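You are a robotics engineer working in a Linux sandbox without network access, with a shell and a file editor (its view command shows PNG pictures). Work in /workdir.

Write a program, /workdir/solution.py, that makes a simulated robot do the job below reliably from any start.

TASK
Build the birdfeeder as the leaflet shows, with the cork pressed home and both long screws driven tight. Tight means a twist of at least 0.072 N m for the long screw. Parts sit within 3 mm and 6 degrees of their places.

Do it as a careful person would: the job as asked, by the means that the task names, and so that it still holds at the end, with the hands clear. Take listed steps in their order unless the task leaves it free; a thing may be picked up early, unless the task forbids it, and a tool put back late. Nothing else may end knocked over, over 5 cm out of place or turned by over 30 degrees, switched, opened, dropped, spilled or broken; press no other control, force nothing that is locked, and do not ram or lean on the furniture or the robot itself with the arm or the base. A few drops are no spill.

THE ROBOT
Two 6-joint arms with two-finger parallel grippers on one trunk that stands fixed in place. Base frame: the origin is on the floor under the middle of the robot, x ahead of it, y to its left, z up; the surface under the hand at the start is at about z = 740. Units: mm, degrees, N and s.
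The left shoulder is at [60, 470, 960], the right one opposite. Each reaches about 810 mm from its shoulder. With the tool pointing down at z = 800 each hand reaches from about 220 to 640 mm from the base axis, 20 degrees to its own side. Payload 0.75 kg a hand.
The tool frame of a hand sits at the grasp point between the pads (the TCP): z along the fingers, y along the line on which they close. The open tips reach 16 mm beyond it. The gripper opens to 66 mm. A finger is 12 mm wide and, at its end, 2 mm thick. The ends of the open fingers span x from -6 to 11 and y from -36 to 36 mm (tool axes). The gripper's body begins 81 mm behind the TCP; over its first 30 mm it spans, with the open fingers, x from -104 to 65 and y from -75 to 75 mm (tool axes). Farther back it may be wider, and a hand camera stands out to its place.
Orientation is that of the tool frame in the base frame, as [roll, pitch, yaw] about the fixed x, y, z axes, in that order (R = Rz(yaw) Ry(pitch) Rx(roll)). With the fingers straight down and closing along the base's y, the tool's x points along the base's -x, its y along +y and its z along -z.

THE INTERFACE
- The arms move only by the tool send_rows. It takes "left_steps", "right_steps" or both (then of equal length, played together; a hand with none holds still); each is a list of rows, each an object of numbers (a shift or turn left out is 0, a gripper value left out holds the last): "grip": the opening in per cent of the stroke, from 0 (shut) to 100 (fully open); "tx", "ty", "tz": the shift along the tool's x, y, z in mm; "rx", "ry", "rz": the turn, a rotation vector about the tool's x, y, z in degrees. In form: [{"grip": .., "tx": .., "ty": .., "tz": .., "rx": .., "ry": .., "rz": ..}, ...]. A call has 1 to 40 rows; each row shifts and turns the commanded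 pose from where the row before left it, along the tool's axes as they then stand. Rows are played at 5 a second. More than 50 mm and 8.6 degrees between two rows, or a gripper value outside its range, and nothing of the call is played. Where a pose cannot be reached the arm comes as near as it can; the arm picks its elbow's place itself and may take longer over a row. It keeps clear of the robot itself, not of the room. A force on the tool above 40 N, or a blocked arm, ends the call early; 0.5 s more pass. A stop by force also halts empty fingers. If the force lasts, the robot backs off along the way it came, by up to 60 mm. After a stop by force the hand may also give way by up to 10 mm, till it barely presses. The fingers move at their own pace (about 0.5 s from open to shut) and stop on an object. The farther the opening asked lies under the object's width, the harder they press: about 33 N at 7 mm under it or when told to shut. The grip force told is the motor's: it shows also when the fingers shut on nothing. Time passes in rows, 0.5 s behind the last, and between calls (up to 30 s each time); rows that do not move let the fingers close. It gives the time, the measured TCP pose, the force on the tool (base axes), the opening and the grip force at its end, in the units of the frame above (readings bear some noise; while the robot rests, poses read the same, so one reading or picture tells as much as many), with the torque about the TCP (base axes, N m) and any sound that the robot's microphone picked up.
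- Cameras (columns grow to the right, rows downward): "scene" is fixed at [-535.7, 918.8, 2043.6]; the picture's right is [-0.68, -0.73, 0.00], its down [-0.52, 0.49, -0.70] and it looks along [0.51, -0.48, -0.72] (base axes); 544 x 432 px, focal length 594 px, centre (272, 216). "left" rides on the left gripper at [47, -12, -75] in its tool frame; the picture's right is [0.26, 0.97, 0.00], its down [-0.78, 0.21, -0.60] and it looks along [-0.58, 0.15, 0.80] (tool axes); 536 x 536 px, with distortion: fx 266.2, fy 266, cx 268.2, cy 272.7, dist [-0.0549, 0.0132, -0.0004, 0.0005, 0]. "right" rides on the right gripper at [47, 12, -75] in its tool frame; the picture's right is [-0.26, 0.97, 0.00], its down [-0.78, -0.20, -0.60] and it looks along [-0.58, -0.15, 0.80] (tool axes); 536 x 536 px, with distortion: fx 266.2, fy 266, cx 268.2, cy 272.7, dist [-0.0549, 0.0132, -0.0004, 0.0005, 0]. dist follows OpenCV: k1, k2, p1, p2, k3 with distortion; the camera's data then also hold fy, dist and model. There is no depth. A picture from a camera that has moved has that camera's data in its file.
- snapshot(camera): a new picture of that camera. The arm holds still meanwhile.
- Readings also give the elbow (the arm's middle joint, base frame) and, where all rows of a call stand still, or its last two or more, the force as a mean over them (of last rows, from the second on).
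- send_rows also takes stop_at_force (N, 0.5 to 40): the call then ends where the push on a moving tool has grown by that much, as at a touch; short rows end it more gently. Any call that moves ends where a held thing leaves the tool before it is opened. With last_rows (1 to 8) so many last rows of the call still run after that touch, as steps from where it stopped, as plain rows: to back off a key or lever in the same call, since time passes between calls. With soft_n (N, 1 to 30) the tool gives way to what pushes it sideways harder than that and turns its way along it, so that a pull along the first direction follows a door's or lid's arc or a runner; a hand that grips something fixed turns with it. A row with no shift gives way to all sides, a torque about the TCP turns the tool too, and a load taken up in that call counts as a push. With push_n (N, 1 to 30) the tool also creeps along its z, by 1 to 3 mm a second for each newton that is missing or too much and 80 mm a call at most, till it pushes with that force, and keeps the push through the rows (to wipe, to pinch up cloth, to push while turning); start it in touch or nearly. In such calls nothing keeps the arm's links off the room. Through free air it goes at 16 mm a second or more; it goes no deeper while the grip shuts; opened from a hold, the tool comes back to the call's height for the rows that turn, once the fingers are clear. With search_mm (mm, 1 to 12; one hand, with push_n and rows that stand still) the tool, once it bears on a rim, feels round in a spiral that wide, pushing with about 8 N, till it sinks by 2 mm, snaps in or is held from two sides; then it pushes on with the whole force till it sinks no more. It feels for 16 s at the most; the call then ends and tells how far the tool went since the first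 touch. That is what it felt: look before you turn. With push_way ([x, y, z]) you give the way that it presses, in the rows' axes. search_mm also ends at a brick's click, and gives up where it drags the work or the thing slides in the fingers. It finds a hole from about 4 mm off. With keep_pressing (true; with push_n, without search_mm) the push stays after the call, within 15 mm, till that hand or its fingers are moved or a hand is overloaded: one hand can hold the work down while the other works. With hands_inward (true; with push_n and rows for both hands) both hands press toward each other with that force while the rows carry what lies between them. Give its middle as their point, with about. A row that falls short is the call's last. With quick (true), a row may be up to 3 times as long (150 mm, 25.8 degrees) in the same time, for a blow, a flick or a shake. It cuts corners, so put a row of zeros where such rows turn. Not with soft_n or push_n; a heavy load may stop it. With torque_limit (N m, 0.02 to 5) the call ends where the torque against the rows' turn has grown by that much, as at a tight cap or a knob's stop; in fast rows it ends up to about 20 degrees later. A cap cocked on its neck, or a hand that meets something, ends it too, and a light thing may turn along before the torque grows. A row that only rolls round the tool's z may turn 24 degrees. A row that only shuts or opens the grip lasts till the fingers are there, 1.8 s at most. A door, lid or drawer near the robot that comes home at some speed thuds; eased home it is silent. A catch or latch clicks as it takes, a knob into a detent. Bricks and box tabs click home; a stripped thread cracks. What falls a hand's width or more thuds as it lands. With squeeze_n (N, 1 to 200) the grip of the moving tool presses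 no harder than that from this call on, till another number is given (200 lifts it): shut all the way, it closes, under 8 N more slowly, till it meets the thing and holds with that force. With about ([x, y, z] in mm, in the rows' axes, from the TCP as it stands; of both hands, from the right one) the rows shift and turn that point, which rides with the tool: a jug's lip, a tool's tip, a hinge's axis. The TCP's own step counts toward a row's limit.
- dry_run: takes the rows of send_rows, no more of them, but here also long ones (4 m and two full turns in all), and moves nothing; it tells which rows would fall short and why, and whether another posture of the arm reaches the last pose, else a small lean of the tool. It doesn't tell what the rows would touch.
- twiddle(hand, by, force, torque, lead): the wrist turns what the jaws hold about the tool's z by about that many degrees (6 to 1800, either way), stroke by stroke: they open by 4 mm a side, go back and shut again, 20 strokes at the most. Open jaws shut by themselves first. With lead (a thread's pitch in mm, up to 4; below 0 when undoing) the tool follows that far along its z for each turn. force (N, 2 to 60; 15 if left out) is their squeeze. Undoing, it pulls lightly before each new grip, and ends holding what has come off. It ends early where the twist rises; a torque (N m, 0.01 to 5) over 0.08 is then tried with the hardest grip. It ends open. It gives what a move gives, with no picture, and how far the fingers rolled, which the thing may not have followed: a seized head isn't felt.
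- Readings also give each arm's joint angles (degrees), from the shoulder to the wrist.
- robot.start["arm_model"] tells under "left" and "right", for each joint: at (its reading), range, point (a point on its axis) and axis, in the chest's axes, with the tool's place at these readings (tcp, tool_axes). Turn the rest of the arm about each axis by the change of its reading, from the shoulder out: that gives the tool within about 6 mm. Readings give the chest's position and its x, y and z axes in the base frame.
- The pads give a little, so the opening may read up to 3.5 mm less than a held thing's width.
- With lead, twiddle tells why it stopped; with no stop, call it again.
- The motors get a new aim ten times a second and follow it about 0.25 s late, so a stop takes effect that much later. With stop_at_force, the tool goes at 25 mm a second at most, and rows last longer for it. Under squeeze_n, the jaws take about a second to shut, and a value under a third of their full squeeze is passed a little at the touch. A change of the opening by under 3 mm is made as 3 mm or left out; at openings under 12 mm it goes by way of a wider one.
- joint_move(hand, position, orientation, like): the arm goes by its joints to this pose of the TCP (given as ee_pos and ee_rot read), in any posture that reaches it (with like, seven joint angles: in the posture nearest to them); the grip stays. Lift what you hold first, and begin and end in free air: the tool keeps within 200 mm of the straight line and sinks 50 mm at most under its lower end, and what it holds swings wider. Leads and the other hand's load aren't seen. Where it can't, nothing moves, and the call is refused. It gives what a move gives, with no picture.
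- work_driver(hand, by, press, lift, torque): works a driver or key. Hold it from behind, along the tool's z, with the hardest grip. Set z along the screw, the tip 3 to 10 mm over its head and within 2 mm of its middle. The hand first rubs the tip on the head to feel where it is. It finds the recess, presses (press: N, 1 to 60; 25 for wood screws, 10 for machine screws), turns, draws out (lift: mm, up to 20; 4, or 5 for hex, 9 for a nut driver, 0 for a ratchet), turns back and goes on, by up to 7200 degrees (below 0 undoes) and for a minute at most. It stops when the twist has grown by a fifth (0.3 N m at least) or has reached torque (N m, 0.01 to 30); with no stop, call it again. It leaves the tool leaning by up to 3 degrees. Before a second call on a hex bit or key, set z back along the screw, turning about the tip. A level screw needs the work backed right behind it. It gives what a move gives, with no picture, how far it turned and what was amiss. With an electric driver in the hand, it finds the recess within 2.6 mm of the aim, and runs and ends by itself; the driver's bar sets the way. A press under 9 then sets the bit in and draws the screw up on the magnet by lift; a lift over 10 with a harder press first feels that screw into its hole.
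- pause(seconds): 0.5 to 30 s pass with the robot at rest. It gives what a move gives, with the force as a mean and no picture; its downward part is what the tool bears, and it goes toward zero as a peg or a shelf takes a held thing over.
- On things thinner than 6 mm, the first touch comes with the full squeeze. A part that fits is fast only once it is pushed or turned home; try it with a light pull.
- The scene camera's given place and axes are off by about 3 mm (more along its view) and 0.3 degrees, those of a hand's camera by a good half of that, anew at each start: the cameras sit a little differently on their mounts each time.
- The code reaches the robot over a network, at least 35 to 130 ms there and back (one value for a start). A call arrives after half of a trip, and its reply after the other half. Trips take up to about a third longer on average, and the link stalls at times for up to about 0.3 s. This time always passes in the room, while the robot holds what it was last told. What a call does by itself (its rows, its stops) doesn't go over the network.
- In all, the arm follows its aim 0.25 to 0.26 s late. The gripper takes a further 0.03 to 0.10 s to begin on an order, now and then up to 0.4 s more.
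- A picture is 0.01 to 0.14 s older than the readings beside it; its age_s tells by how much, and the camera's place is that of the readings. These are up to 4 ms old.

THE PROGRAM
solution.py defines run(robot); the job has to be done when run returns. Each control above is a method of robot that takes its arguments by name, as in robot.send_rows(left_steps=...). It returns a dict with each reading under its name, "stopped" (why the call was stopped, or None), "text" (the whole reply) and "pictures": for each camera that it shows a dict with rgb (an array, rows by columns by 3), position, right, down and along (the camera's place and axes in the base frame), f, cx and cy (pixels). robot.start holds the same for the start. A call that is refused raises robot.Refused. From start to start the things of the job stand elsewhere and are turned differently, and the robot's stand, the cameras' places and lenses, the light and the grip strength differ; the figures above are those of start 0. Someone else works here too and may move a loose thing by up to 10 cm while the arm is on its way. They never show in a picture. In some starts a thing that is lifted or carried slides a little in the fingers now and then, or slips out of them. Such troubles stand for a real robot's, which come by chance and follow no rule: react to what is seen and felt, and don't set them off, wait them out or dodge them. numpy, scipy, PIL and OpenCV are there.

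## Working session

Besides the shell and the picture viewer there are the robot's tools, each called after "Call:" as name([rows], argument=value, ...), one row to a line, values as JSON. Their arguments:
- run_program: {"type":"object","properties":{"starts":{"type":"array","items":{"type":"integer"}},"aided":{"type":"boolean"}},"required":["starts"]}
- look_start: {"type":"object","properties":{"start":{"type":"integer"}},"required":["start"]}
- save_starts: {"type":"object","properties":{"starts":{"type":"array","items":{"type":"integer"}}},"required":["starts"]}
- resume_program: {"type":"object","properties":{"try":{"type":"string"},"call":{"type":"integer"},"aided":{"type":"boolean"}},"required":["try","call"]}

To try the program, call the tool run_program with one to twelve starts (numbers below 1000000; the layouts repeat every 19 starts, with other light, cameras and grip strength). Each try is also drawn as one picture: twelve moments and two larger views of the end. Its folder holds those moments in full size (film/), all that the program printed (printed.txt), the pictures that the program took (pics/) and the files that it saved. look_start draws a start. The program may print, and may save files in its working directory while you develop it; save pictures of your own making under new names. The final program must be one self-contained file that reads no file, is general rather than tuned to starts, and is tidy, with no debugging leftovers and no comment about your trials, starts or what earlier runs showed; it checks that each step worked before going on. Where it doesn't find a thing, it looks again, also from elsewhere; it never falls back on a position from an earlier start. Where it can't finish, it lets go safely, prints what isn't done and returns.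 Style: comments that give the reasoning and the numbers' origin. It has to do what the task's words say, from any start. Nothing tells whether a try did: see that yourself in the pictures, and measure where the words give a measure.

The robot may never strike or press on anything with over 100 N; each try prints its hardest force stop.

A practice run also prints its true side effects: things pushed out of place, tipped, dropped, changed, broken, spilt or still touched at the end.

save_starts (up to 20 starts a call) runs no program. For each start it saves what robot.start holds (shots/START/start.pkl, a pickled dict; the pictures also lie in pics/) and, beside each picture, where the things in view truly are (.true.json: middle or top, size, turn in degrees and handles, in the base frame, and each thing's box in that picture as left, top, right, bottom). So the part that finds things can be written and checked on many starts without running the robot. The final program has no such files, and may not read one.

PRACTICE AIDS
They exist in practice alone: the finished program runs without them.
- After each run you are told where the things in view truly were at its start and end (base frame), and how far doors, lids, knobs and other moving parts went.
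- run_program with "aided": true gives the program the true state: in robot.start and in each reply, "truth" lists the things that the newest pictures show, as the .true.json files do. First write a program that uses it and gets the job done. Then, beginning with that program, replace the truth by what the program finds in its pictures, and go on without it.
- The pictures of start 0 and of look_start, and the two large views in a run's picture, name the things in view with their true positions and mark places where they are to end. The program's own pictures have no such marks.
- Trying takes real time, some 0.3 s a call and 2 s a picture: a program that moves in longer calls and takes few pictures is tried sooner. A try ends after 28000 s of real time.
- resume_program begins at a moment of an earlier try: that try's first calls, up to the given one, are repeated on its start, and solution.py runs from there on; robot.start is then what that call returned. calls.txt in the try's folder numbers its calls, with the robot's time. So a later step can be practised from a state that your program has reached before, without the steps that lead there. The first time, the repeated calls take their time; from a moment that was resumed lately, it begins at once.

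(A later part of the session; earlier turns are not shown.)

```bash
cd /workdir; cat src/d_arm.py src/f_hand.py; sed -n 1,144p src/c_parts.py
```

```text
# ----------------------------------------------------------------------------
# Belief: one Kalman filter over the arms' hidden errors and the poses of all things.
# ----------------------------------------------------------------------------
class Belief:
    """Each member owns a block of the state and has locate(): its pose in the room, and how a change
    of the state twists that pose (in the room's axes)."""
    SIZE = 204  # two arms of 30 numbers, and up to 24 things of 6

    def __init__(self):
        self.P = np.zeros((self.SIZE, self.SIZE))
        self.members, self.used = [], 0

    def enter(self, member, deviations):
        member.block = slice(self.used, self.used + len(deviations))
        self.used += len(deviations)
        self.members.append(member)
        self.reset(member.block, deviations)

    def reset(self, block, deviations):
        self.P[block, :] = self.P[:, block] = 0
        self.loosen(block, deviations)

    def loosen(self, block, deviations):
        self.P[block, block] += np.diag(np.square(deviations)) if np.ndim(deviations) == 1 else deviations

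    def state(self):
        return self.P.copy(), [member.estimate() for member in self.members]

    def restore(self, state):
        self.P = state[0].copy()
        for member, estimate in zip(self.members, state[1]):
            member.estimate(estimate)

    def relative(self, a, b):
        """b's pose in a's frame (the room's if a is None), and how the state twists it in b's own axes."""
        T, J = b.locate()
        Ta, Ja = a.locate() if a else (np.eye(4), 0)
        return inv(Ta) @ T, adjoint(inv(T)) @ (J - Ja)

    def doubt(self, a, b):
        G = self.relative(a, b)[1]
        return G @ self.P @ G.T

    def learn(self, a, b, T, weight, pull=0.0):
        """Takes in that b's pose in a's frame is T, twisted by what solves weight @ twist = pull."""
        total = np.zeros(self.SIZE)
        for _ in range(3):
            now, G = self.relative(a, b)
            PG = self.P @ G.T
            gain = PG @ np.linalg.inv(np.eye(6) + weight @ G @ PG)
            step = gain @ (pull + weight @ (to_twist(inv(now) @ T) + G @ total)) - total
            total += step
            for member in self.members:
                member.nudge(step[member.block])
            if np.abs((G @ step)[3:]).max() < 0.3 * DEG:
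                break
        self.P -= gain @ weight @ PG.T
        self.P = (self.P + self.P.T) / 2


class Thing:
    """Its pose is kept in its parent's frame: the room (None), a hand, or the thing that it sits in."""

    def __init__(self, belief, kind, T, deviations, parent=None):
        self.belief, self.kind, self.shape, self.T, self.parent = belief, kind, kind.shape, T, parent
        self.seat = None     # its place in the base's frame, once it sits there
        self.home = None     # the rack or block that it was taken from, and its pose in that
        self.lost = False
        belief.enter(self, deviations)

    def nudge(self, step):
        if step.any():
            self.T = self.T @ from_twist(step)

    def estimate(self, T=None):
        self.T = self.T if T is None else T
        return self.T

    def carriers(self):
        """Itself, and all that it rests in."""
        return [self] + (self.parent.carriers() if isinstance(self.parent, Thing) else [self.parent])

    def missing(self):
        return any(isinstance(carrier, Thing) and carrier.lost for carrier in self.carriers())

    def pose(self):
        return self.parent.pose() @ self.T if self.parent else self.T

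    def locate(self):
        T, J = self.parent.locate() if self.parent else (np.eye(4), np.zeros((6, Belief.SIZE)))
        T = T @ self.T
        J[:, self.block] += adjoint(T)
        return T, J

    def pass_to(self, parent, deviations):
        """Changes the parent and keeps the pose, which the change disturbs by about the deviations."""
        self.T, G = self.belief.relative(parent, self)
        P = self.belief.P
        P[self.block, :] = G @ P
        P[:, self.block] = P @ G.T
        self.parent = parent
        self.belief.loosen(self.block, deviations)

    def put(self, parent, T, deviations):
        self.parent, self.T = parent, T
        self.belief.reset(self.block, deviations)


# ----------------------------------------------------------------------------
# The arms. Link lengths and joint ranges are those of robot.start["arm_model"].
# ----------------------------------------------------------------------------
UPPER_ARM, FOREARM, WRIST = np.array([60.0, 0, 300]), 300.0, 199.8
LOWEST, HIGHEST = np.array([-175, -104, 2, -175, 8, -175]), np.array([175, 70, 178, 175, 126, 175])
REACH = 604.0  # of the wrist from the shoulder, with the arm all but stretched
TIP = np.array([3.5, 0, 16])  # the middle of the fingers' ends
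OPENING = 66.0

# The gripper in the tool frame, from the task's figures and from its outline in the hand cameras.
# A finger's y counts outward from its pad.
FINGER = ([(x, y, 16) for x in (-1.2, 8.7) for y in (0, 1.5)] + [(-23, 5.5, -53), (-23, 27, -53), (20, 5, -37), (20, 22, -37)],
          [(x, y, z) for x, z in ((19, -42), (26, -45), (28, -52), (20, -75), (-30, -75), (-30, -64), (-23, -53))
           for y in (6.5, 26.5)])
GRIPPER_BODY = [box(-38, 28, -76, 76, -108, -75, False), box(-40, 30, -25, 25, -170, -108, False),
                box(-120, -40, -26, 26, -146, -89, False)]

# The stand's table-like top as the robot keeps clear of it, some 5 mm larger than it is, and each arm's turret on it.
STAND = Shape([box(-100, 175, -700, 700, 770, 837, False)] + [drum(95, 2, 837, 1000, (60, s * 470)) for s in SIGNS])


def rotation_y(a):
    c, s = math.cos(a), math.sin(a)
    return np.array([[c, 0, s], [0, 1, 0], [-s, 0, c]])


def rotation_z(a):
    c, s = math.cos(a), math.sin(a)
    return np.array([[c, -s, 0], [s, c, 0], [0, 0, 1]])


class Arm:
    """q holds the six joint angles as they are read. The true arm differs by `error`: an offset and a
    scale error at each joint, a twist of the arm on its stand, one of the camera on the hand, and a
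    small twist of the hand that changes with the posture and stands for everything else."""
    WANDER = spread(0.3, 0.04)
    DEVIATIONS = np.r_[0.7, 0.7, 0.7, 2.5, 2.5, 2.5, [0.12] * 6, spread(4, 0.2), spread(1.5, 0.2), WANDER]

    def __init__(self, belief, name, start):
        self.belief, self.name, self.side = belief, name, 1 if name == 'left' else -1
        self.shoulder = np.array([60.0, 470.0 * self.side, 960.0])
        self.error = np.zeros(30)
        belief.enter(self, self.DEVIATIONS)
        self.held, self.shapes = None, {}
        self.q = self.solve(self.reading(start))
        self.width = start[name + '_grip_width']
        self.mount = inv(self.reading(start)) @ given_pose(start['pictures'][name])
        self.lens = Lens(start['pictures'][name])
        self.clarity = 1.0   # how clearly its camera shows edges, against a sharp one

    def reading(self, reply):
        axes = Rotation.from_euler('xyz', reply[self.name + '_ee_rot'], degrees=True).as_matrix()
        return pose(reply[self.name + '_ee_pos'], axes)

    def links(self, q):
        """The ideal arm: its tool pose, and a point and the axis of each joint."""
        a = np.asarray(q) * DEG
        turret = rotation_z(-self.side * a[0])
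        fore = turret @ rotation_y(a[1] + a[2])
        rolled = fore @ rotation_z(-self.side * a[3])
        hand = rolled @ rotation_y(a[4]) @ rotation_z(-self.side * a[5])
        elbow = self.shoulder + turret @ rotation_y(a[1]) @ UPPER_ARM
        wrist = elbow + FOREARM * fore[:, 2]
        points = np.array([self.shoulder, self.shoulder, elbow, wrist, wrist, wrist])
        axes = np.array([-self.side * EZ, turret[:, 1], turret[:, 1], -self.side * fore[:, 2], rolled[:, 1],
                         -self.side * hand[:, 2]])
        return pose(wrist + WRIST * hand[:, 2], hand), points, axes

    def solve(self, T, reach=None):
        """The ideal arm's joint angles, elbow up; None where the wrist is beyond the reach, if one is given."""
        x, y, z = T[:3, 3] - WRIST * T[:3, 2] - self.shoulder
        span, upper = math.sqrt(x * x + y * y + z * z), math.hypot(60, 300)
        if reach and not 120 < span < reach:
            return None
        azimuth, slope = math.atan2(y, x), math.atan2(math.hypot(x, y), z)
        lower = slope - math.acos(min(1, (upper ** 2 + span ** 2 - FOREARM ** 2) / (2 * upper * span))) - math.atan2(60, 300)
        fore = slope + math.acos(min(1, (FOREARM ** 2 + span ** 2 - upper ** 2) / (2 * FOREARM * span)))
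        R = (rotation_z(azimuth) @ rotation_y(fore)).T @ T[:3, :3]
        return np.array([-self.side * azimuth, lower, fore - lower, -self.side * math.atan2(R[1, 2], R[0, 2]),
                         math.acos(np.clip(R[2, 2], -1, 1)), -self.side * math.atan2(R[2, 1], -R[2, 0])]) / DEG

    def footing(self):
        return pose(self.shoulder) @ from_twist(self.error[12:18]) @ pose(-self.shoulder)

    def bent(self, q):
        return q + self.error[:6] + self.error[6:12] * q / 100

    def pose(self, q=None):
        """Where the tool truly is."""
        return self.footing() @ self.links(self.bent(self.q if q is None else q))[0] @ from_twist(self.error[24:])

    def joints_for(self, T, margin=3.0):
        """The readings at which the tool truly is at T, or None. The margin is in degrees from the joints' ends;
        each also keeps the wrist 3 mm from the stretch, where the elbow swings far for every millimetre."""
        q = self.solve(inv(self.footing()) @ T @ inv(from_twist(self.error[24:])), REACH - 3 * min(margin, 4))
        if q is None:
            return None
        q = (q - self.error[:6]) / (1 + self.error[6:12] / 100)
        return q if (q > LOWEST + margin).all() and (q < HIGHEST - margin).all() and abs(q[3]) < 120 else None

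    def locate(self, q=None):
        q = self.q if q is None else q
        _, points, axes = self.links(self.bent(q))
        T, footing = self.pose(q), self.footing()
        joints = adjoint(footing) @ np.c_[np.cross(points, axes), axes].T * DEG
        J = np.zeros((6, Belief.SIZE))
        J[:, self.block] = np.c_[joints, joints * q / 100, adjoint(footing @ pose(self.shoulder)), np.zeros((6, 6)), adjoint(T)]
        return T, J

    def camera_on_hand(self):
        return self.mount @ from_twist(self.error[18:24])

    def nudge(self, step):
        self.error += step

    def estimate(self, error=None):
        self.error = self.error if error is None else error.copy()
        return self.error.copy()

    def moved_to(self, q):
        """What was learnt of the posture's own error fades over some 40 degrees of joint travel."""
        keep = math.exp(-np.linalg.norm(q - self.q) / 40)
        block = slice(self.block.stop - 6, self.block.stop)
        self.error[24:] *= keep
        self.belief.P[block, :] *= keep
        self.belief.P[:, block] *= keep
        self.belief.loosen(block, self.WANDER * math.sqrt(1 - keep ** 2))
        self.q = q

    def fingers(self, width):
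        return [np.array(points) * (1, s, 1) + (0, s * width / 2, 0) for s in SIGNS for points in FINGER]

    def gripper(self, width=None):
        width = int(round(self.width if width is None else width))
        if width not in self.shapes:
            camera = box(28, 65, -12 * self.side - 14, -12 * self.side + 14, -98, -67, False)
            self.shapes[width] = Shape([Hull(points) for points in self.fingers(width)] + GRIPPER_BODY + [camera])
        return self.shapes[width]

    def load(self):
        return [(self.held.shape, self.held.T)] if self.held else []

    def bones(self, q):
        """Points along the upper arm, forearm and wrist; the links are some 40 mm thick around them."""
        T, points, _ = self.links(self.bent(q))
        return np.vstack([np.linspace(points[1], points[2], 6)[2:], np.linspace(points[2], points[3], 11)[1:],
                          apply(T, (0, 0, -165))])


# ----------------------------------------------------------------------------
# Driving an arm.
# ----------------------------------------------------------------------------
class Trouble(Exception):
    """A step did not work out; it may be tried again."""


DOWN = np.diag([-1.0, 1, -1])
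FAST, STEADY, SLOW = 34.0, 12.0, 3.0  # mm a row


def facing(yaw, pitch=0.0, roll=0.0):
    """Tool axes: fingers down, camera looking along the yaw; the pitch swings the fingers that way."""
    return turn(EZ, yaw) @ turn(EY, -pitch) @ turn(EX, roll) @ DOWN


def size_of(step):
    """A step's length in mm, where the 8.6 degrees allowed to a row count as its 50 mm."""
    twist = to_twist(step)
    return max(np.linalg.norm(twist[:3]), np.linalg.norm(twist[3:]) / DEG * 50 / 8.6)


def shifts(steps):
    """Rows that shift the tool along its own axes."""
    return [dict(zip(('tx', 'ty', 'tz'), step.tolist())) for step in steps]


class Hand(Arm):
    """Each joint is a spring with friction. It trails its aim by a sag, in proportion to gravity's
    torque, and by a band in the direction of travel. Both are added to the aims beforehand; the
    figures are from slow moves to and fro. A millimetre of scatter on each axis remains. A third of it
    belongs to the posture: that share of each free move's error goes into the trim."""
    SAG = np.array([0, 0.16, 0.17, 0.8, 0.31, 0])           # degrees per N m
    BAND = np.array([0.28, 0.12, 0.43, 0.12, 0.11, 0.32])   # degrees; the shoulder's grows with its load

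    def __init__(self, bench, name):
        super().__init__(bench.belief, name, bench.robot.start)
        self.bench, self.grasp = bench, None
        self.aim, self.trim = None, np.zeros(3)              # the commanded pose, while it is known
        self.played = 0                                      # rows since it was last told outright
        self.shyness = 4.5                                   # mm; the robot keeps its aim at least so far off the stand

    def lag(self, q, way):
        T, points, axes = self.links(q)
        weights = [((points[1] + points[2]) / 2, 0.8, 2), ((points[2] + points[3]) / 2, 0.6, 3), (apply(T, (0, 0, -120)), 0.9, 6)]
        if self.held:
            weights.append((apply(T @ self.held.T, self.held.shape.middle), self.held.kind.mass, 6))
        torque = np.zeros(6)
        for at, mass, joints in weights:
            arm = at - points[:joints]
            torque[:joints] += 9.81e-3 * mass * (axes[:joints, 1] * arm[:, 0] - axes[:joints, 0] * arm[:, 1])
        return (self.BAND + np.r_[0, 0.09 * abs(torque[1]), np.zeros(4)]) * way - self.SAG * torque

    def aim_for(self, q, way=0):
        return shifted(self.links(q + self.lag(q, way))[0], self.trim)

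    def play_of(self, deviations):
        """The covariance of the held thing's pose, if it shifts and turns between the pads by these deviations."""
        return scatter_about(inv(self.held.T) @ pose(self.grasp.contact), deviations)

    def grip_of(self, width):
        return float(np.clip(width / OPENING * 100, 0, 100))

    def send(self, rows, **options):
        """Where the robot stops, cuts a row short or presses by itself, its commanded pose is no longer known."""
        aim, self.aim, self.played = self.aim, None, self.played + len(rows)
        reply = self.bench.call('send_rows', **{self.name + '_steps': rows}, **options)
        if not (options or reply['stopped'] or 'out of reach' in reply['text']):
            self.aim = aim
        return reply

    def resume(self):
        """Makes the commanded pose known: rows only tell changes, a joint move tells the pose itself."""
        aim = self.aim_for(self.q)
        try:
            self.bench.call('joint_move', hand=self.name, position=aim[:3, 3].tolist(), like=np.insert(self.q, 2, 0).tolist(),
                            orientation=Rotation.from_matrix(aim[:3, :3]).as_euler('xyz', degrees=True).tolist())
            self.aim, self.played = aim, 0
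        except Trouble:
            note('resume refused')  # DEV
            self.aim, self.played = aim if self.aim is None else self.aim, math.inf

    def play(self, aims, width=None):
        """Sends the commanded poses as rows. A stop, by force or because a held thing is lost, is trouble."""
        if self.aim is None:
            self.resume()
        rows = []
        for aim in aims:
            for left in range(math.ceil(size_of(inv(self.aim) @ aim) / 48 + 1e-9), 0, -1):
                twist = to_twist(inv(self.aim) @ aim) / left
                rows.append(dict(zip(('tx', 'ty', 'tz', 'rx', 'ry', 'rz'), np.r_[twist[:3], twist[3:] / DEG].tolist())))
                self.aim = self.aim @ from_twist(twist)
        if width is not None:
            rows[0]['grip'] = self.grip_of(width)
        for first in range(0, len(rows), 40):
            reply = self.send(rows[first:first + 40])
            if reply['stopped']:
                raise Trouble(f"the {self.name} arm was stopped: {reply['stopped']}")

    def run(self, rows, width=None, touch=False):
        """Plays joint angles, a row each. The last row takes the band away again, or the joints would creep on.
        Over hundreds of rows the robot's sum of them drifts from ours, so in free air it is set right now and then."""
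        if self.played > 150 and not touch:
            self.resume()
        self.trim = self.trim * math.exp(-np.linalg.norm(rows[-1] - self.q) / 30)
        way, aims = np.zeros(6), []
        for before, q in zip([self.q, *rows], rows):
            way = np.clip(way + (q - before) / 0.08, -1, 1)
            aims.append(self.aim_for(q, way))
        self.play(aims + [aims[-1]] * 2 + [self.aim_for(rows[-1])], width)
        if not touch:
            self.trim = self.trim + np.clip((self.links(rows[-1])[0] - self.links(self.q)[0])[:3, 3], -3, 3) / 3

    def follow(self, path, speed, width=None, touch=False):
        """Runs along joint waypoints, easing in and out."""
        path = np.vstack([self.q, path])
        poses = [self.links(q)[0] for q in path]
        steps = [max(size_of(inv(a) @ b), 5 * np.abs(dq).max()) for a, b, dq in zip(poses, poses[1:], np.diff(path, axis=0))]
        length = np.r_[0, np.cumsum(steps)]
        t = np.linspace(0, 1, 3 + math.ceil(1.5 * length[-1] / speed))[1:]
        self.run(np.stack([np.interp(length[-1] * t * t * (3 - 2 * t), length, joint) for joint in path.T], 1), width, touch)

    def trace(self, poses):
        """Goes slowly from pose to pose, with a row's rest at each so that no corner is cut."""
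        rows = [self.q]
        for start, goal in zip([self.pose(), *poses], poses):
            count = 2 if np.linalg.norm((goal - start)[:2, 3]) < 3 else 3
            twist = to_twist(inv(start) @ goal)
            rows += [self.joints_for(start @ from_twist(twist * min(k / count, 1)), 1.0) for k in range(1, count + 2)]
        if any(q is None for q in rows):
            raise Trouble(f'the {self.name} arm cannot reach')
        self.run(rows[1:], touch=True)

    def straight(self, start, goal, margin=1.0):
        """Joint waypoints along a straight line of the true tool, or None."""
        twist = to_twist(inv(start) @ goal)
        count = 1 + int(size_of(from_twist(twist)) / 12)
        path = [self.joints_for(start @ from_twist(twist * (k + 1) / count), margin) for k in range(count)]
        return None if any(q is None for q in path) else path

    def standoff(self, T, by):
        """The pose drawn back along the fingers and, where that is out of reach, toward the camera's side."""
        poses = (T @ pose((aside, 0, -by)) for aside in (0, 10, 20, 40, 70) if aside < by)
        return next((back for back in poses if self.joints_for(back) is not None), None)

    def go(self, goal, speed=STEADY, width=None, touch=False):
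        path = None if goal is None else self.straight(self.pose(), goal)
        if path is None:
            raise Trouble(f'the {self.name} arm cannot reach')
        self.follow(path, speed, width, touch)

    def firm_way(self, point=TIP):
        """The way to aim so that the springy joints press the point straight down; both in the tool's axes."""
        T, points, axes = self.links(self.q)
        moves = np.cross(axes, apply(T, point) - points)
        return T[:3, :3].T @ unit(-(self.SAG * moves[:, 2]) @ moves)

    def withdraw(self, by):
        """A shift in the tool's axes, after a call that has moved the commanded pose by itself."""
        self.aim = None
        self.send(shifts([by / 3] * 3))

    def retreat(self, goal, speed=STEADY):
        """A shift away from the work. Where it is out of reach, the robot goes as far as it can."""
        path = self.straight(self.pose(), goal)
        if path is None:
            self.withdraw((inv(self.pose()) @ goal)[:3, 3])
        else:
            self.follow(path, speed, touch=True)

    def back_off(self, *distances):
        """Draws the fingers back by the first of the distances that is within reach."""
        backs = [self.standoff(self.pose(), by) for by in distances] + [self.pose() @ pose(-distances[-1] * EZ)]
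        self.retreat(next(back for back in backs if back is not None))

    def open_to(self, width):
        reply = self.send([{'grip': self.grip_of(width)}])
        return reply[self.name + '_grip_width']


# ----------------------------------------------------------------------------
# The kit. Sizes are in mm, measured in close pictures of the parts. A thing's frame lies in the
# middle of its underside as it stands, with x along the feeder's ridge (a perch's: on its axis).
# ----------------------------------------------------------------------------
TABLE = 740.0
SIGNS = (-1, 1)
FLOOR = 16.0                     # the tray's floor
GABLE_X = 75.0                   # gables and screws stand this far from the middle
GABLE_HEIGHT = 100.0
RIDGE = FLOOR + GABLE_HEIGHT + 18.2   # the top of the roof's ridge board
SLOT = 28.2                      # the perch rack's slots lie this far from its middle
FOOT = 2.2                       # the hanger's foot
SCREW_LENGTH, SCREW_HEAD = 132.0, 4.0
THREAD = FLOOR + SCREW_LENGTH - SCREW_HEAD - RIDGE - FOOT   # a screw stands on the floor and is driven this far


def on_table(x, y, z):
    """Edges on the table are lost in their own shadow."""
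    return z < 0.5


def base_shape():
    prisms = [box(-110, 110, -75, 75, 0, FLOOR)]
    for s in SIGNS:
        prisms += [box(-110, 110, s * 67, s * 75, FLOOR, 28), box(s * 102, s * 110, -67, 67, FLOOR, 28),
                   box(s * 59.5, s * 65.5, -56.5, 56.5, FLOOR, 25), box(s * 84.5, s * 90.5, -56.5, 56.5, FLOOR, 25),
                   box(-59.5, 59.5, s * 20.8, s * 25.2, FLOOR, 21)]
        for t in SIGNS:
            prisms += [box(s * 65.5, s * 84.5, t * 50.5, t * 56.5, FLOOR, 25), box(s * 86, s * 110, t * 75, t * 107.3, 0, 10),
                       box(s * 86, s * 110, t * 80.7, t * 87.5, 10, 20), box(s * 86, s * 110, t * 100.5, t * 107.3, 10, 20),
                       box(s * 103, s * 110, t * 87.5, t * 100.5, 10, 20)]
    return Shape(prisms, [((s * GABLE_X, 0, FLOOR), EZ, 2.7, True) for s in SIGNS], skip=on_table)


def gable_shape():
    """The grooves, 4.4 wide and 6 deep, are in the +x face."""
    def outline(*ys):
        return [(ys[-1], 0), (ys[0], 0)] + [(y, min(100, 100 - 0.462 * (abs(y) - 22))) for y in ys]

    prisms = [Prism(outline(-50, -22, 22, 50), 0, -9, 3), Prism(outline(-34, -22, 22, 34), 0, 3, 9)]
    for s in SIGNS:
        prisms += [Prism(outline(s * 38.4, s * 50), 0, 3, 9), box(3, 9, s * 34, s * 38.4, 0, 22.5)]
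    return Shape(prisms, [((0, 0, 100), EZ, 3.35, True)], step=2.5)


def roof_shape():
    prisms = [box(-110, 110, -22, 22, 24.2, 42)]
    prisms += [Prism([(s * 22, 24.2), (s * 73.9, 0), (s * 74, 6.7), (s * 22, 31.1)], 0, -110, 110) for s in SIGNS]
    return Shape(prisms, [((x, 0, 42), EZ, r, True) for x, r in ((-GABLE_X, 3.7), (0, 13.5), (GABLE_X, 3.7))])


def hanger_shape():
    prisms, rings = [box(-60.4, 60.4, -11.9, 11.9, 35.6, 37.6), drum(12.5, 1, -2.4, 2.4, (49.7, 0))], []
    for s in SIGNS:
        prisms += [box(s * 60.4, s * 62.4, -11.9, 11.9, 0, 37.6), box(s * 62.4, s * 88, -11.9, 11.9, 0, FOOT)]
        rings += [((s * GABLE_X, 0, FOOT), EZ, 3.5, True), ((0, s * 2.4, 49.7), s * EY, 12.5, False),
                  ((0, s * 2.4, 49.7), s * EY, 7.9, True)]
    return Shape(prisms, rings, step=2)


def driver_shape():
    """From the bit's tip up: shaft, nose with the way bar, rounded body with a black pad on each x face."""
    c, r = 14.8, 6.2
    prisms = [Prism([(20.7, c), (c, 20.7), (-c, 20.7), (-20.7, c), (-20.7, -c), (-c, -20.7), (c, -20.7), (20.7, -c)],
                    2, 113, 219.5, False),
              drum(14, 2, 90, 113), drum(3, 2, 0, 90), box(-4.5, 4.5, -24, 24, 91, 102, False)]
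    rods, lines = [((0, 0, 96), (0, 0, 112), 14.1, 14.1), ((0, 0, 20), (0, 0, 84), 3.1, 3.1)], []
    for s, t in itertools.product(SIGNS, SIGNS):
        z = 166.2 + t * (53.8 - r)
        rods += [((s * c, t * c, 112.4 + r), (s * c, t * c, 220 - r), r, r, (s, t, 0)),
                 ((s * c, -c, z), (s * c, c, z), r, r, (s, 0, t)), ((-c, s * c, z), (c, s * c, z), r, r, (0, s, t))]
        lines += [((s * 21, t * 13.6, 126.2), (s * 21, t * 13.6, 190.5), s * EX, s * EX),
                  ((s * 21, -13.6, 158.3 + t * 32.2), (s * 21, 13.6, 158.3 + t * 32.2), s * EX, s * EX)]
    return Shape(prisms, (), rods, lines, step=2.5)


def pane_rack_shape():
    rails = [box(-84.8, 84.8, s * 30 + t * 2.4, s * 30 + t * 10, 7.6, 27.8) for s in SIGNS for t in SIGNS]
    return Shape([box(-84.8, 84.8, -49.7, 49.7, 0, 7.6)] + rails, skip=on_table)


def perch_rack_shape():
    prisms = [box(-62.3, 62.3, -5.8, 5.8, 0, 4.8)]
    for s in SIGNS:
        prisms += [box(s * 62.3, s * 78, -45, 45, 0, 9.7)]
        prisms += [box(s * 62.3, s * 78, c + t * 7.2, c + t * 11.6, 9.7, 15.7) for c in (-SLOT, SLOT) for t in SIGNS]
    return Shape(prisms, skip=on_table)


class Kind:
    """colour: its class in View.colours. least: the support below which a fit is taken for chance, some 0.7
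    of what a right one has. mass: kg, from its volume. symmetry: the turn about z that leaves it the same.
    lift: how far it must rise to come clear of a rack. entry: how deep it goes into its seat.
    rests: the poses in which it is found on the table."""

    def __init__(self, name, shape, colour, least, mass=0.0, symmetry=180, lift=25, entry=0, rests=(np.eye(4),)):
        self.name, self.shape, self.colour, self.least, self.mass = name, shape, colour, least, mass
        self.symmetry, self.lift, self.entry, self.rests = symmetry, lift, entry, rests


BASE = Kind('base', base_shape(), 'wood', 0.45, 0.35)
WEDGE = Kind('wedge', Shape([Prism([(-20, 0), (20, 0), (20, 12.7), (0, 31.8), (-20, 12.7)], 0, -59, 59)], step=2),
             'wood', 0.2, 0.05, entry=9)
PERCH = Kind('perch', Shape([drum(6, 0, -102, 102)], [((s * 102, 0, 0), s * EX, 6, False) for s in SIGNS],
                            [((-102, 0, 0), (102, 0, 0), 6, 6)], step=2),
             'pale', 0.28, 0.015, entry=10, rests=(pose((0, 0, 6)), pose((0, 0, 15.7))))
GABLE = Kind('gable', gable_shape(), 'wood', 0.3, 0.09, symmetry=360, entry=9)
PANE = Kind('pane', Shape([box(-71.4, 71.4, -1.5, 1.5, 0, 68)], step=2.5,
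                          skip=lambda x, y, z: (np.abs(x) > 68) & (np.abs(z - 34) > 31)),
            'grey', 0.22, 0.035, lift=32, entry=72)
ROOF = Kind('roof', roof_shape(), 'green', 0.4, 0.2, entry=6)
CORK = Kind('cork', Shape([drum(17, 2, 12, 23.3), drum(11.3, 2, 0, 12)],
                          [((0, 0, 23.2), EZ, 16.9, False), ((0, 0, 12.3), -EZ, 16.9, False)],
                          [((0, 0, 13), (0, 0, 22), 17, 17)], step=1.5), 'pale', 0.28, 0.005, symmetry=15, entry=12)
HANGER = Kind('hanger', hanger_shape(), 'grey', 0.25, 0.1)
SCREW = Kind('screw', Shape([drum(2, 2, 0, 128), drum(4.5, 2, 128, 132)],
                            [((0, 0, 131.8), EZ, 4.4, False), ((0, 0, 128), -EZ, 4.4, False), ((0, 0, 0.5), -EZ, 2.1, False)],
                            [((0, 0, 2), (0, 0, 127), 2.35, 2.35), ((0, 0, 128), (0, 0, 132), 4.5, 4.5)], step=2),
             'grey', 0.18, 0.013, symmetry=15, lift=68, entry=RIDGE + FOOT - FLOOR)
DRIVER = Kind('driver', driver_shape(), 'red', 0.18, 0.3, lift=78, rests=(pose((0, 0, 6)),))
PANE_RACK = Kind('pane rack', pane_rack_shape(), 'pale', 0.33)
PERCH_RACK = Kind('perch rack', perch_rack_shape(), 'pale', 0.3)
SCREW_BLOCK = Kind('screw block', Shape([box(-46, 46, -20.3, 20.3, 0, 62)], skip=on_table), 'pale', 0.3)
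DRIVER_BLOCK = Kind('driver block', Shape([box(-96, 96, -32, 32, 0, 70)],
                                          [((s * 41.5, 0, 70), EZ, 4, True) for s in SIGNS], skip=on_table), 'pale', 0.3)
HAND_DRIVER = Kind('hand driver', Shape([drum(18, 2, 90, 197), drum(3, 2, 70, 90)]), 'pale', 1.0)
LEAFLET = Kind('leaflet', Shape([Prism([(-96, 0), (96, 0), (57, 265)], 0, -210, 210, False)], step=6,
                                lines=[((s * 211, -93, 5), (s * 211, 55, 261), (0, -0.87, 0.5), s * EX) for s in SIGNS]
                                + [((-211, -93.5, 4.5), (211, -93.5, 4.5), (0, -0.87, 0.5), (0, -0.87, 0.5))]),
               'grey', 0.3, symmetry=360)

# Where the leaflet puts each part, in the base's frame.
SEATS = {
    WEDGE: [flat(0, 0, FLOOR)],
    PERCH: [flat(0, s * 94, 16) for s in SIGNS],
    GABLE: [flat(-GABLE_X, 0, FLOOR), flat(GABLE_X, 0, FLOOR, 180)],
    PANE: [flat(0, 36.2, FLOOR + 22.5), flat(0, -36.2, FLOOR + 22.5, 180)],
    ROOF: [flat(0, 0, RIDGE - 42)],
    CORK: [flat(0, 0, RIDGE - 12)],
    HANGER: [flat(0, 0, RIDGE)],
    SCREW: [flat(s * GABLE_X, 0, FLOOR) for s in SIGNS],
}
```

```bash
cd /workdir; cat src/g_space.py
```

```text
# ----------------------------------------------------------------------------
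# Room to move.
# ----------------------------------------------------------------------------
LINK = 42.0      # an arm's half thickness
BERTH = 22.0     # kept on journeys: the tool trails its aim and cuts corners by some 10 mm


class Space:
    """What one hand has to keep clear of: the table, the stand, solids as (shape, pose), and the other
    arm in some postures. A load is a (shape, pose in the hand)."""

    def __init__(self, hand, solids, other=None, postures=(), furniture=True):
        self.hand, self.solids, self.furniture = hand, list(solids), furniture
        self.bones = np.vstack([other.bones(q) for q in postures]) if postures else np.zeros((0, 3))
        for q in postures:
            self.solids += [(shape, other.pose(q) @ T) for shape, T in [(other.gripper(OPENING), np.eye(4))] + other.load()]
        self.middles = np.array([apply(T, shape.middle) for shape, T in self.solids]).reshape(-1, 3)
        self.radii = np.array([shape.radius for shape, _ in self.solids])

    def gaps(self, q, width, load=(), enough=BERTH):
        """The room to each obstacle, up to enough."""
        hand = self.hand
        T, gripper, bones = hand.pose(q), hand.gripper(width), hand.bones(q)
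        if self.furniture:
            yield gap(STAND, np.eye(4), gripper, hand.aim_for(q), enough + hand.shyness) - hand.shyness
        for shape, at in [(gripper, T)] + [(shape, T @ held) for shape, held in load]:
            if self.furniture:
                yield apply(at, shape.corners)[:, 2].min() - TABLE
                yield gap(STAND, np.eye(4), shape, at, enough) + 4
            for k in np.flatnonzero(np.linalg.norm(self.middles - apply(at, shape.middle), axis=1)
                                    < self.radii + shape.radius + enough):
                yield gap(shape, at, *self.solids[k], enough)
            if len(self.bones):
                yield shape.distance(apply(inv(at), self.bones)).min() - LINK
        apart = np.linalg.norm(self.middles[:, None] - bones, axis=2).min(1, initial=np.inf)
        for k in np.flatnonzero(apart < self.radii + LINK + enough):
            shape, at = self.solids[k]
            yield shape.distance(apply(inv(at), bones)).min() - LINK
        yield np.linalg.norm(self.bones[:, None] - bones, axis=2).min(initial=np.inf) - 2 * LINK

    def room(self, q, width, load=(), enough=BERTH):
        return min(enough, *self.gaps(q, width, load, enough))

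    def crowding(self, q, width, load=(), least=0.5):
        """A cost for every obstacle within 12 mm; infinite where one is closer than `least`."""
        cost = 0.0
        for room in self.gaps(q, width, load, 12.0):
            if room < least:
                return math.inf
            cost += (max(12 - room, 0) / 8) ** 3
        return cost

    def raised(self, q, by):
        """The joints with the tool shifted, and drawn toward the shoulder where it is then out of reach."""
        T = shifted(self.hand.links(q)[0], by)
        wrist = T[:3, 3] - WRIST * T[:3, 2] - self.hand.shoulder
        beyond = np.linalg.norm(wrist[:2]) - math.sqrt(max((REACH - 20) ** 2 - wrist[2] ** 2, 0))
        q_up = self.hand.solve(shifted(T, -max(beyond, 0) * unit(wrist * (1, 1, 0))))
        return np.clip(q + wrap(q_up - q), LOWEST + 5, HIGHEST - 5)

    def route(self, start, goal, width, load=(), tries=60, berth=BERTH):
        """Joint waypoints by way of a point over either end, with the corners cut: as low as gives the full
        berth, which grows from what there is at the ends. Then by points drawn at random; None if all fail."""
        ends = [self.room(q, width, load) - 1.5 for q in (start, goal)]
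        random = np.random.default_rng(0)
        rises = [(a * EZ, b * EZ) for a, b in ((0, 0), (40, 40), (90, 40), (40, 90), (100, 100), (170, 40), (40, 170),
                                               (170, 170), (250, 100), (100, 250), (260, 260))]
        rises += [random.uniform((-1, -1, 0.3), (1, 1, 1.6), (2, 3)) * random.uniform(30, 200, (2, 1)) for _ in range(tries)]
        for first, second in rises:
            corners = np.array([start, self.raised(start, first), self.raised(goal, second), goal])
            path = np.vstack([np.linspace(a, b, 1 + int(np.abs(b - a).max() / 2), endpoint=False)
                              for a, b in zip(corners, corners[1:])] + [goal])
            for _ in range(8):
                path[1:-1] = (path[:-2] + path[1:-1] + path[2:]) / 3
            poses = [self.hand.links(q)[0] for q in path]
            length = np.r_[0, np.cumsum([size_of(inv(a) @ b) for a, b in zip(poses, poses[1:])])]
            need = np.minimum(berth - 0.1, np.minimum(ends[0] + np.maximum(length - 20, 0) / 6,
                                                      ends[1] + np.maximum(length[-1] - length - 20, 0) / 6))
            if all(room >= need[k] for k in random.permutation(len(path)) for room in self.gaps(path[k], width, load)):
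                return path[1:]
        return None
```

```bash
cd /workdir; grep -l "work_driver" runs/*/calls.txt | head -20; grep -h "work_driver" runs/*/calls.txt | cut -c1-400 | head -30
```

```text
runs/022_start20/calls.txt
508 1253.4 s work_driver
519 1290.1 s work_driver
531 1328.7 s work_driver
```

```bash
cd /workdir; awk '$1>=498 && $1<=575' runs/043_start130/notes.txt | grep -v " see \|watch" | cut -c1-190 | head -90
```

```text
498 1172   off [-0.4 -0.2 20.2 -0.6 0.2 0.8] sd [0.69 0.89 0.23 0.37 0.28 0.55]
499 1177   go 5 [ 0.47 -0.51 -0.98 0.09 0.15 -0.2 ]
501 1177   off [ 0.53 -0.15 3.17 0.15 0.34 -0.07] sd [0.5 0.64 0.19 0.27 0.2 0.41]
502 1181   go -3 [ 1.62 0.91 1.67 0.22 -0.24 0. ]
503 1184 drive 0 None [-0.12, 0.09, 0.0] [6.0, 7.9, 9.7] 2.37 [ 1.11 0.87 -2.38 0.6 -1.25 -0.04]
504 1186 drive 0 None [-0.15, 0.13, 0.0] [4.0, 5.8, 9.0] 2.37 [ 1.08 0.76 -2.38 0.7 -1.45 -0.05]
505 1190 drive 1 None [-0.08, 0.07, 0.05] [3.3, 4.8, 15.2] 2.54 [ 1.08 0.54 -2.56 1.19 -2.65 -0.11]
506 1194 drive 2 None [-0.12, 0.09, 0.09] [3.4, 3.9, 14.3] 2.43 [ 1.46 0.64 -2.44 1.29 -2.75 -0.02]
507 1199 drive 3 None [-0.12, 0.09, 0.08] [4.0, 4.9, 13.8] 2.53 [ 1.46 0.64 -2.54 1.29 -2.75 -0.02]
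508 1203 drive 4 None [0.07, -0.04, 0.01] [0.0, 0.7, 8.0] 2.53 [ 1.1  0.62 -2.54 1.29 -2.75 -0.02]
510 1204 ===== driving a screw
510 1204 plan driver right cost 0.21 grasp [ 0. 0. 90.]  goal [341.8 -85.2 887.4] 30.00 0.00
514 1207   off [-0.6 -1.1 20. -0.1 0.1 0.1] sd [0.41 0.53 0.2 0.22 0.17 0.34]
515 1212   go 5 [-0.89 0.63 -0.2  0.05 0.16 0.1 ]
517 1212   off [-2.08 0.17 4.89 0.09 0.29 0.07] sd [0.36 0.46 0.17 0.19 0.15 0.3 ]
518 1215   go 4 [-1.4 -1.5 -1.1 -0.36 0.46 -0.2 ]
519 1217   go 4 [-1.22 0.17 -0.81 -0.06 0.36 0.1 ]
520 1219   go 4 [-2.02 0.24 -0.5 -0.06 0.46 0. ]
521 1222   go -3 [ 1.52 0.84 3.73 0.13 -0.24 -0.12]
522 1224 drive 0 None [-0.05, 0.15, 0.01] [7.2, 10.2, 9.8] 1.29 [ 1.53 0.87 -1.23 0.52 -1.25 -0.16]
523 1227 drive 0 None [-0.06, 0.1, -0.02] [4.5, 6.1, 8.4] 2.40 [ 1.06 0.35 -2.34 0.62 -1.55 -0.18]
524 1229 drive 0 None [-0.1, 0.16, -0.05] [4.6, 7.9, 11.9] 2.41 [ 0.53 0.19 -2.34 0.72 -1.75 -0.09]
525 1233 drive 1 None [0.02, -0.01, 0.09] [1.4, 1.8, 15.1] 2.27 [ 1.33 -0.4 -2.21 1.12 -2.85 -0.04]
526 1238 drive 2 None [-0.05, 0.05, 0.07] [2.7, 3.9, 17.1] 2.27 [ 1.34 -0.26 -2.2  1.11 -2.95 -0.05]
527 1242 drive 3 None [-0.12, 0.08, 0.09] [3.3, 3.2, 12.6] 2.27 [ 1.54 -0.06 -2.21 1.12 -2.85 -0.04]
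528 1246 drive 4 None [0.07, -0.07, 0.0] [0.4, 0.1, 6.8] 2.28 [ 1.65 -0.65 -2.22 1.02 -2.75 -0.03]
530 1247 ===== driving a screw
530 1247 plan driver right cost 0.29 grasp [ 0. 0. 90.]  goal [341.4 -85.8 890.7] 30.00 0.00
534 1250   off [-0.3 0.2 21.6 0.1 0.2 0.1] sd [0.33 0.42 0.2 0.17 0.13 0.27]
535 1256   go 5 [ 0.47 0.38 -1.5  0.04 0.05 0.01]
537 1256   off [-0.89 0.13 3.61 0.08 0.22 0.01] sd [0.3 0.38 0.17 0.16 0.12 0.25]
538 1259   go -3 [-0.44 -1.19 0.66 -0.15 -0.06 0.01]
539 1262 drive 0 None [0.07, -0.09, -0.01] [7.6, 9.6, 9.4] 2.27 [ 0.86 0.3 -5.31 0.73 -1.66 -0.06]
540 1264 drive 0 None [-0.01, -0.13, -0.06] [6.2, 8.7, 8.8] 2.27 [ 0.85 0.55 -5.31 0.82 -1.96 -0.07]
541 1268 drive 1 None [0.09, -0.03, 0.04] [4.0, 5.1, 15.3] 2.30 [ 0.74 0.61 -5.35 1.42 -2.97 -0.03]
542 1273 drive 2 None [0.26, -0.12, 0.04] [5.0, 6.5, 13.5] 2.30 [ 0.59 0.36 -5.35 1.42 -2.97 -0.03]
543 1277 drive 3 None [0.14, -0.1, 0.1] [4.8, 6.3, 14.5] 2.40 [ 0.62 0.22 -5.45 1.42 -2.97 -0.03]
544 1281 drive 4 None [0.13, -0.04, 0.08] [3.4, 5.3, 12.1] 2.30 [ 0.49 0.19 -5.35 1.42 -2.97 -0.03]
546 1282 ===== driving a screw
546 1282 plan driver right cost 0.27 grasp [ 0. 0. 90.]  goal [341.4 -85.5 890.7] 30.00 0.00
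550 1286   off [ 0.1 -1.3 21.1 -0.1 0.1 0.2] sd [0.28 0.36 0.2 0.15 0.11 0.23]
551 1291   go 5 [-2.49 -1.1 -0.38 -0.16 0.35 0.15]
552 1293   go 5 [ 0.36 -0.16 -0.  -0.07 0.05 -0.06]
554 1293   off [-0.53 -0.3  4.89 -0.01 0.17 -0.07] sd [0.27 0.34 0.17 0.14 0.11 0.21]
555 1296   go -3 [ 1.9  0.11 0.49 -0.17 -0.06 -0.07]
556 1299 drive 0 None [-0.1, 0.05, 0.02] [7.4, 9.5, 9.5] 2.32 [ 0.83 -0.27 -5.48 0.42 -1.26 -0.12]
557 1302 drive 0 None [-0.04, 0.01, -0.03] [5.6, 7.0, 9.6] 2.22 [ 0.67 -0.41 -5.39 0.52 -1.46 -0.13]
558 1306 drive 1 None [0.05, -0.03, 0.03] [-0.6, -1.6, 9.6] 2.51 [ 0.3 -0.31 -5.67 0.91 -2.37 -0.07]
559 1310 drive 2 None [-0.11, 0.07, 0.05] [3.9, 3.8, 17.4] 2.48 [ 0.85 -0.29 -5.65 1.11 -2.77 -0.1 ]
560 1314 drive 3 None [-0.16, 0.09, 0.06] [3.5, 4.9, 13.4] 2.38 [ 1.09 -0.08 -5.55 1.11 -2.77 -0.1 ]
561 1318 drive 4 None [0.01, 0.05, 0.1] [2.7, 1.0, 15.5] 2.48 [ 1.14 0.  -5.65 1.11 -2.77 -0.1 ]
563 1320 ===== driving a screw
563 1320 plan driver right cost 0.29 grasp [ 0. 0. 90.]  goal [341.3 -85.6 890.6] 30.00 0.00
567 1322   off [-2.4 -1.7 22.1 -0.1 0.6 -0.2] sd [0.25 0.32 0.2 0.13 0.1 0.2 ]
568 1328   go 5 [ 1.24 0.68 1.32 0.14 -0.06 0.14]
569 1330   go 5 [-1.08 -0.27 -1.47 -0.06 0.24 0.15]
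571 1330   off [-2.08 -0.35 3.52 0.02 0.41 0.13] sd [0.24 0.3 0.17 0.13 0.1 0.19]
572 1333   go 4 [-0.02 -0.26 -0.21 -0.17 0.03 -0.15]
573 1336   go -3 [-0.76 1.13 0.39 0.13 0.13 -0.16]
574 1338 drive 0 None [-0.01, -0.14, 0.0] [3.7, 4.2, 2.2] 4.37 [ 0.13 -1.29 -7.6  0.42 -1.07 -0.41]
575 1341 drive 0 None [0.03, -0.1, -0.06] [7.7, 9.6, 9.1] 5.88 [-0.14 -1.36 -9.12 0.61 -1.58 -0.43]
```

```bash
cd /workdir; cat dev/wrap.py | head -40; grep -n "^5[0-3][0-9] " runs/022_start20/notes.txt | grep -v " see \|watch" | cut -c1-420 | head -40
```

```text
"dev only: logs every call; pictures as png"
import pickle, time, cv2, numpy as np
def _pack(r):
    r=dict(r)
    if r.get('pictures'):
        r['pictures']={c:dict(p,rgb=cv2.imencode('.png',np.asarray(p['rgb']),[cv2.IMWRITE_PNG_COMPRESSION,1])[1].tobytes()) for c,p in r['pictures'].items()}
    return r
def unpack(r):
    r=dict(r)
    if r.get('pictures'):
        r['pictures']={c:dict(p,rgb=cv2.imdecode(np.frombuffer(p['rgb'],np.uint8),1)) for c,p in r['pictures'].items()}
    return r
class Log:
    def __init__(s,robot):
        s.robot=robot; s.Refused=robot.Refused; s.start=robot.start; s.f=open('log.pk','wb'); s.n=0; s.last=robot.start; s.real=0; s.t0=time.time()
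        pickle.dump(('start',{},_pack(robot.start)),s.f)
    def __getattr__(s,n):
        def f(**k):
            t=time.time(); s.n+=1
            try: r=getattr(s.robot,n)(**k)
            except s.Refused as e:
                pickle.dump((n,k,{'refused':str(e)}),s.f); s.f.flush(); raise
            s.real+=time.time()-t
            pickle.dump((n,k,_pack(r)),s.f); s.f.flush()
            if 'left_ee_pos' in r: s.last=r
            return r
        return f
def load(run):
    L=[]
    with open(run+'/log.pk','rb') as f:
        while True:
            try: L.append(pickle.load(f))
            except EOFError: return L
class Replay:
    class Refused(Exception): pass
    class End(BaseException): pass
    def __init__(s,run,until=None): s.L=load(run); s.start=unpack(s.L[0][2]); s.n=0; s.until=until or len(s.L)-1; s.last=s.start
    def __getattr__(s,n):
        def f(**k):
            if s.n<s.until and s.L[s.n+1][0]!=n:
17:503 1222   off [ 0.2 -1.4 22.2 -0. -0.1 -0.1] sd [0.36 0.43 0.32 0.17 0.15 0.28]
18:504 1227   go 7 [ 0.79 1.22 0.16 0.13 -0.19 0.01]
19:505 1228   go 7 [0.49 0.91 0.07 0.24 0.01 0.01]
25:507 1228   off [ 0.74 0.55 6.83 0.18 -0.04 -0.11] sd [0.28 0.36 0.23 0.15 0.12 0.24]
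26:508 1253 drive the bit has left its recess t: 1253.4
49:511 1255   off [ -7.19 12.19  6.31 -8.83 -11.5  -0.62] sd [0.26 0.3 0.21 0.13 0.11 0.21]
50:511 1255 screw [-0.01 -0.01 0.03 0.05 -0.06 -0. ]
51:511 1255 ===== driving a screw
52:511 1255 plan driver right cost 0.06 grasp [ 0. 0. 90.] goal [ 344. -199.3 888.1] 90.00 0.00
59:515 1260   off [ 0.5 -0.2 20.9 -0.1 0. -0.1] sd [0.24 0.29 0.21 0.12 0.1 0.2 ]
60:516 1265   go 7 [ 0.48 -0.32 0.36 -0.06 -0.  -0.01]
66:518 1265   off [ 0.17 -0.26 7.15 -0.07 0.03 -0.07] sd [0.21 0.26 0.18 0.11 0.09 0.18]
67:519 1290 drive the bit has left its recess t: 1290.1
90:522 1291   off [ -5.67 12.01  5.44 -9.08 -11.25 -0.23] sd [0.21 0.24 0.19 0.1 0.09 0.17]
91:522 1291 screw [-0.04 -0.07 0.81 0.27 -0.22 0. ]
92:522 1291 ===== driving a screw
93:522 1291 plan driver right cost 0.09 grasp [ 0. 0. 90.] goal [ 344.8 -198.8 888.9] 90.00 0.00
100:526 1297   off [-0.5 -1.01 19.19 0.03 0.18 0.01] sd [0.2 0.24 0.19 0.1 0.08 0.16]
101:527 1302   go 7 [ 1.27 -0.48 -0.65 -0.04 -0.07 0.09]
102:528 1304   go 7 [-0.49 -0.  0.35 0.06 0.02 -0.02]
108:530 1304   off [-0.53 -0.38 7.17 0.05 -0.03 -0.09] sd [0.19 0.22 0.17 0.09 0.08 0.15]
109:531 1329 drive the bit has left its recess t: 1328.7
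132:534 1330   off [ -7.39 11.78  5.95 -8.13 -11.36 -0.28] sd [0.45 0.55 0.24 0.23 0.19 0.41]
133:534 1330 screw [-0.04 -0.06 0.89 0.25 -0.23 -0. ]
```

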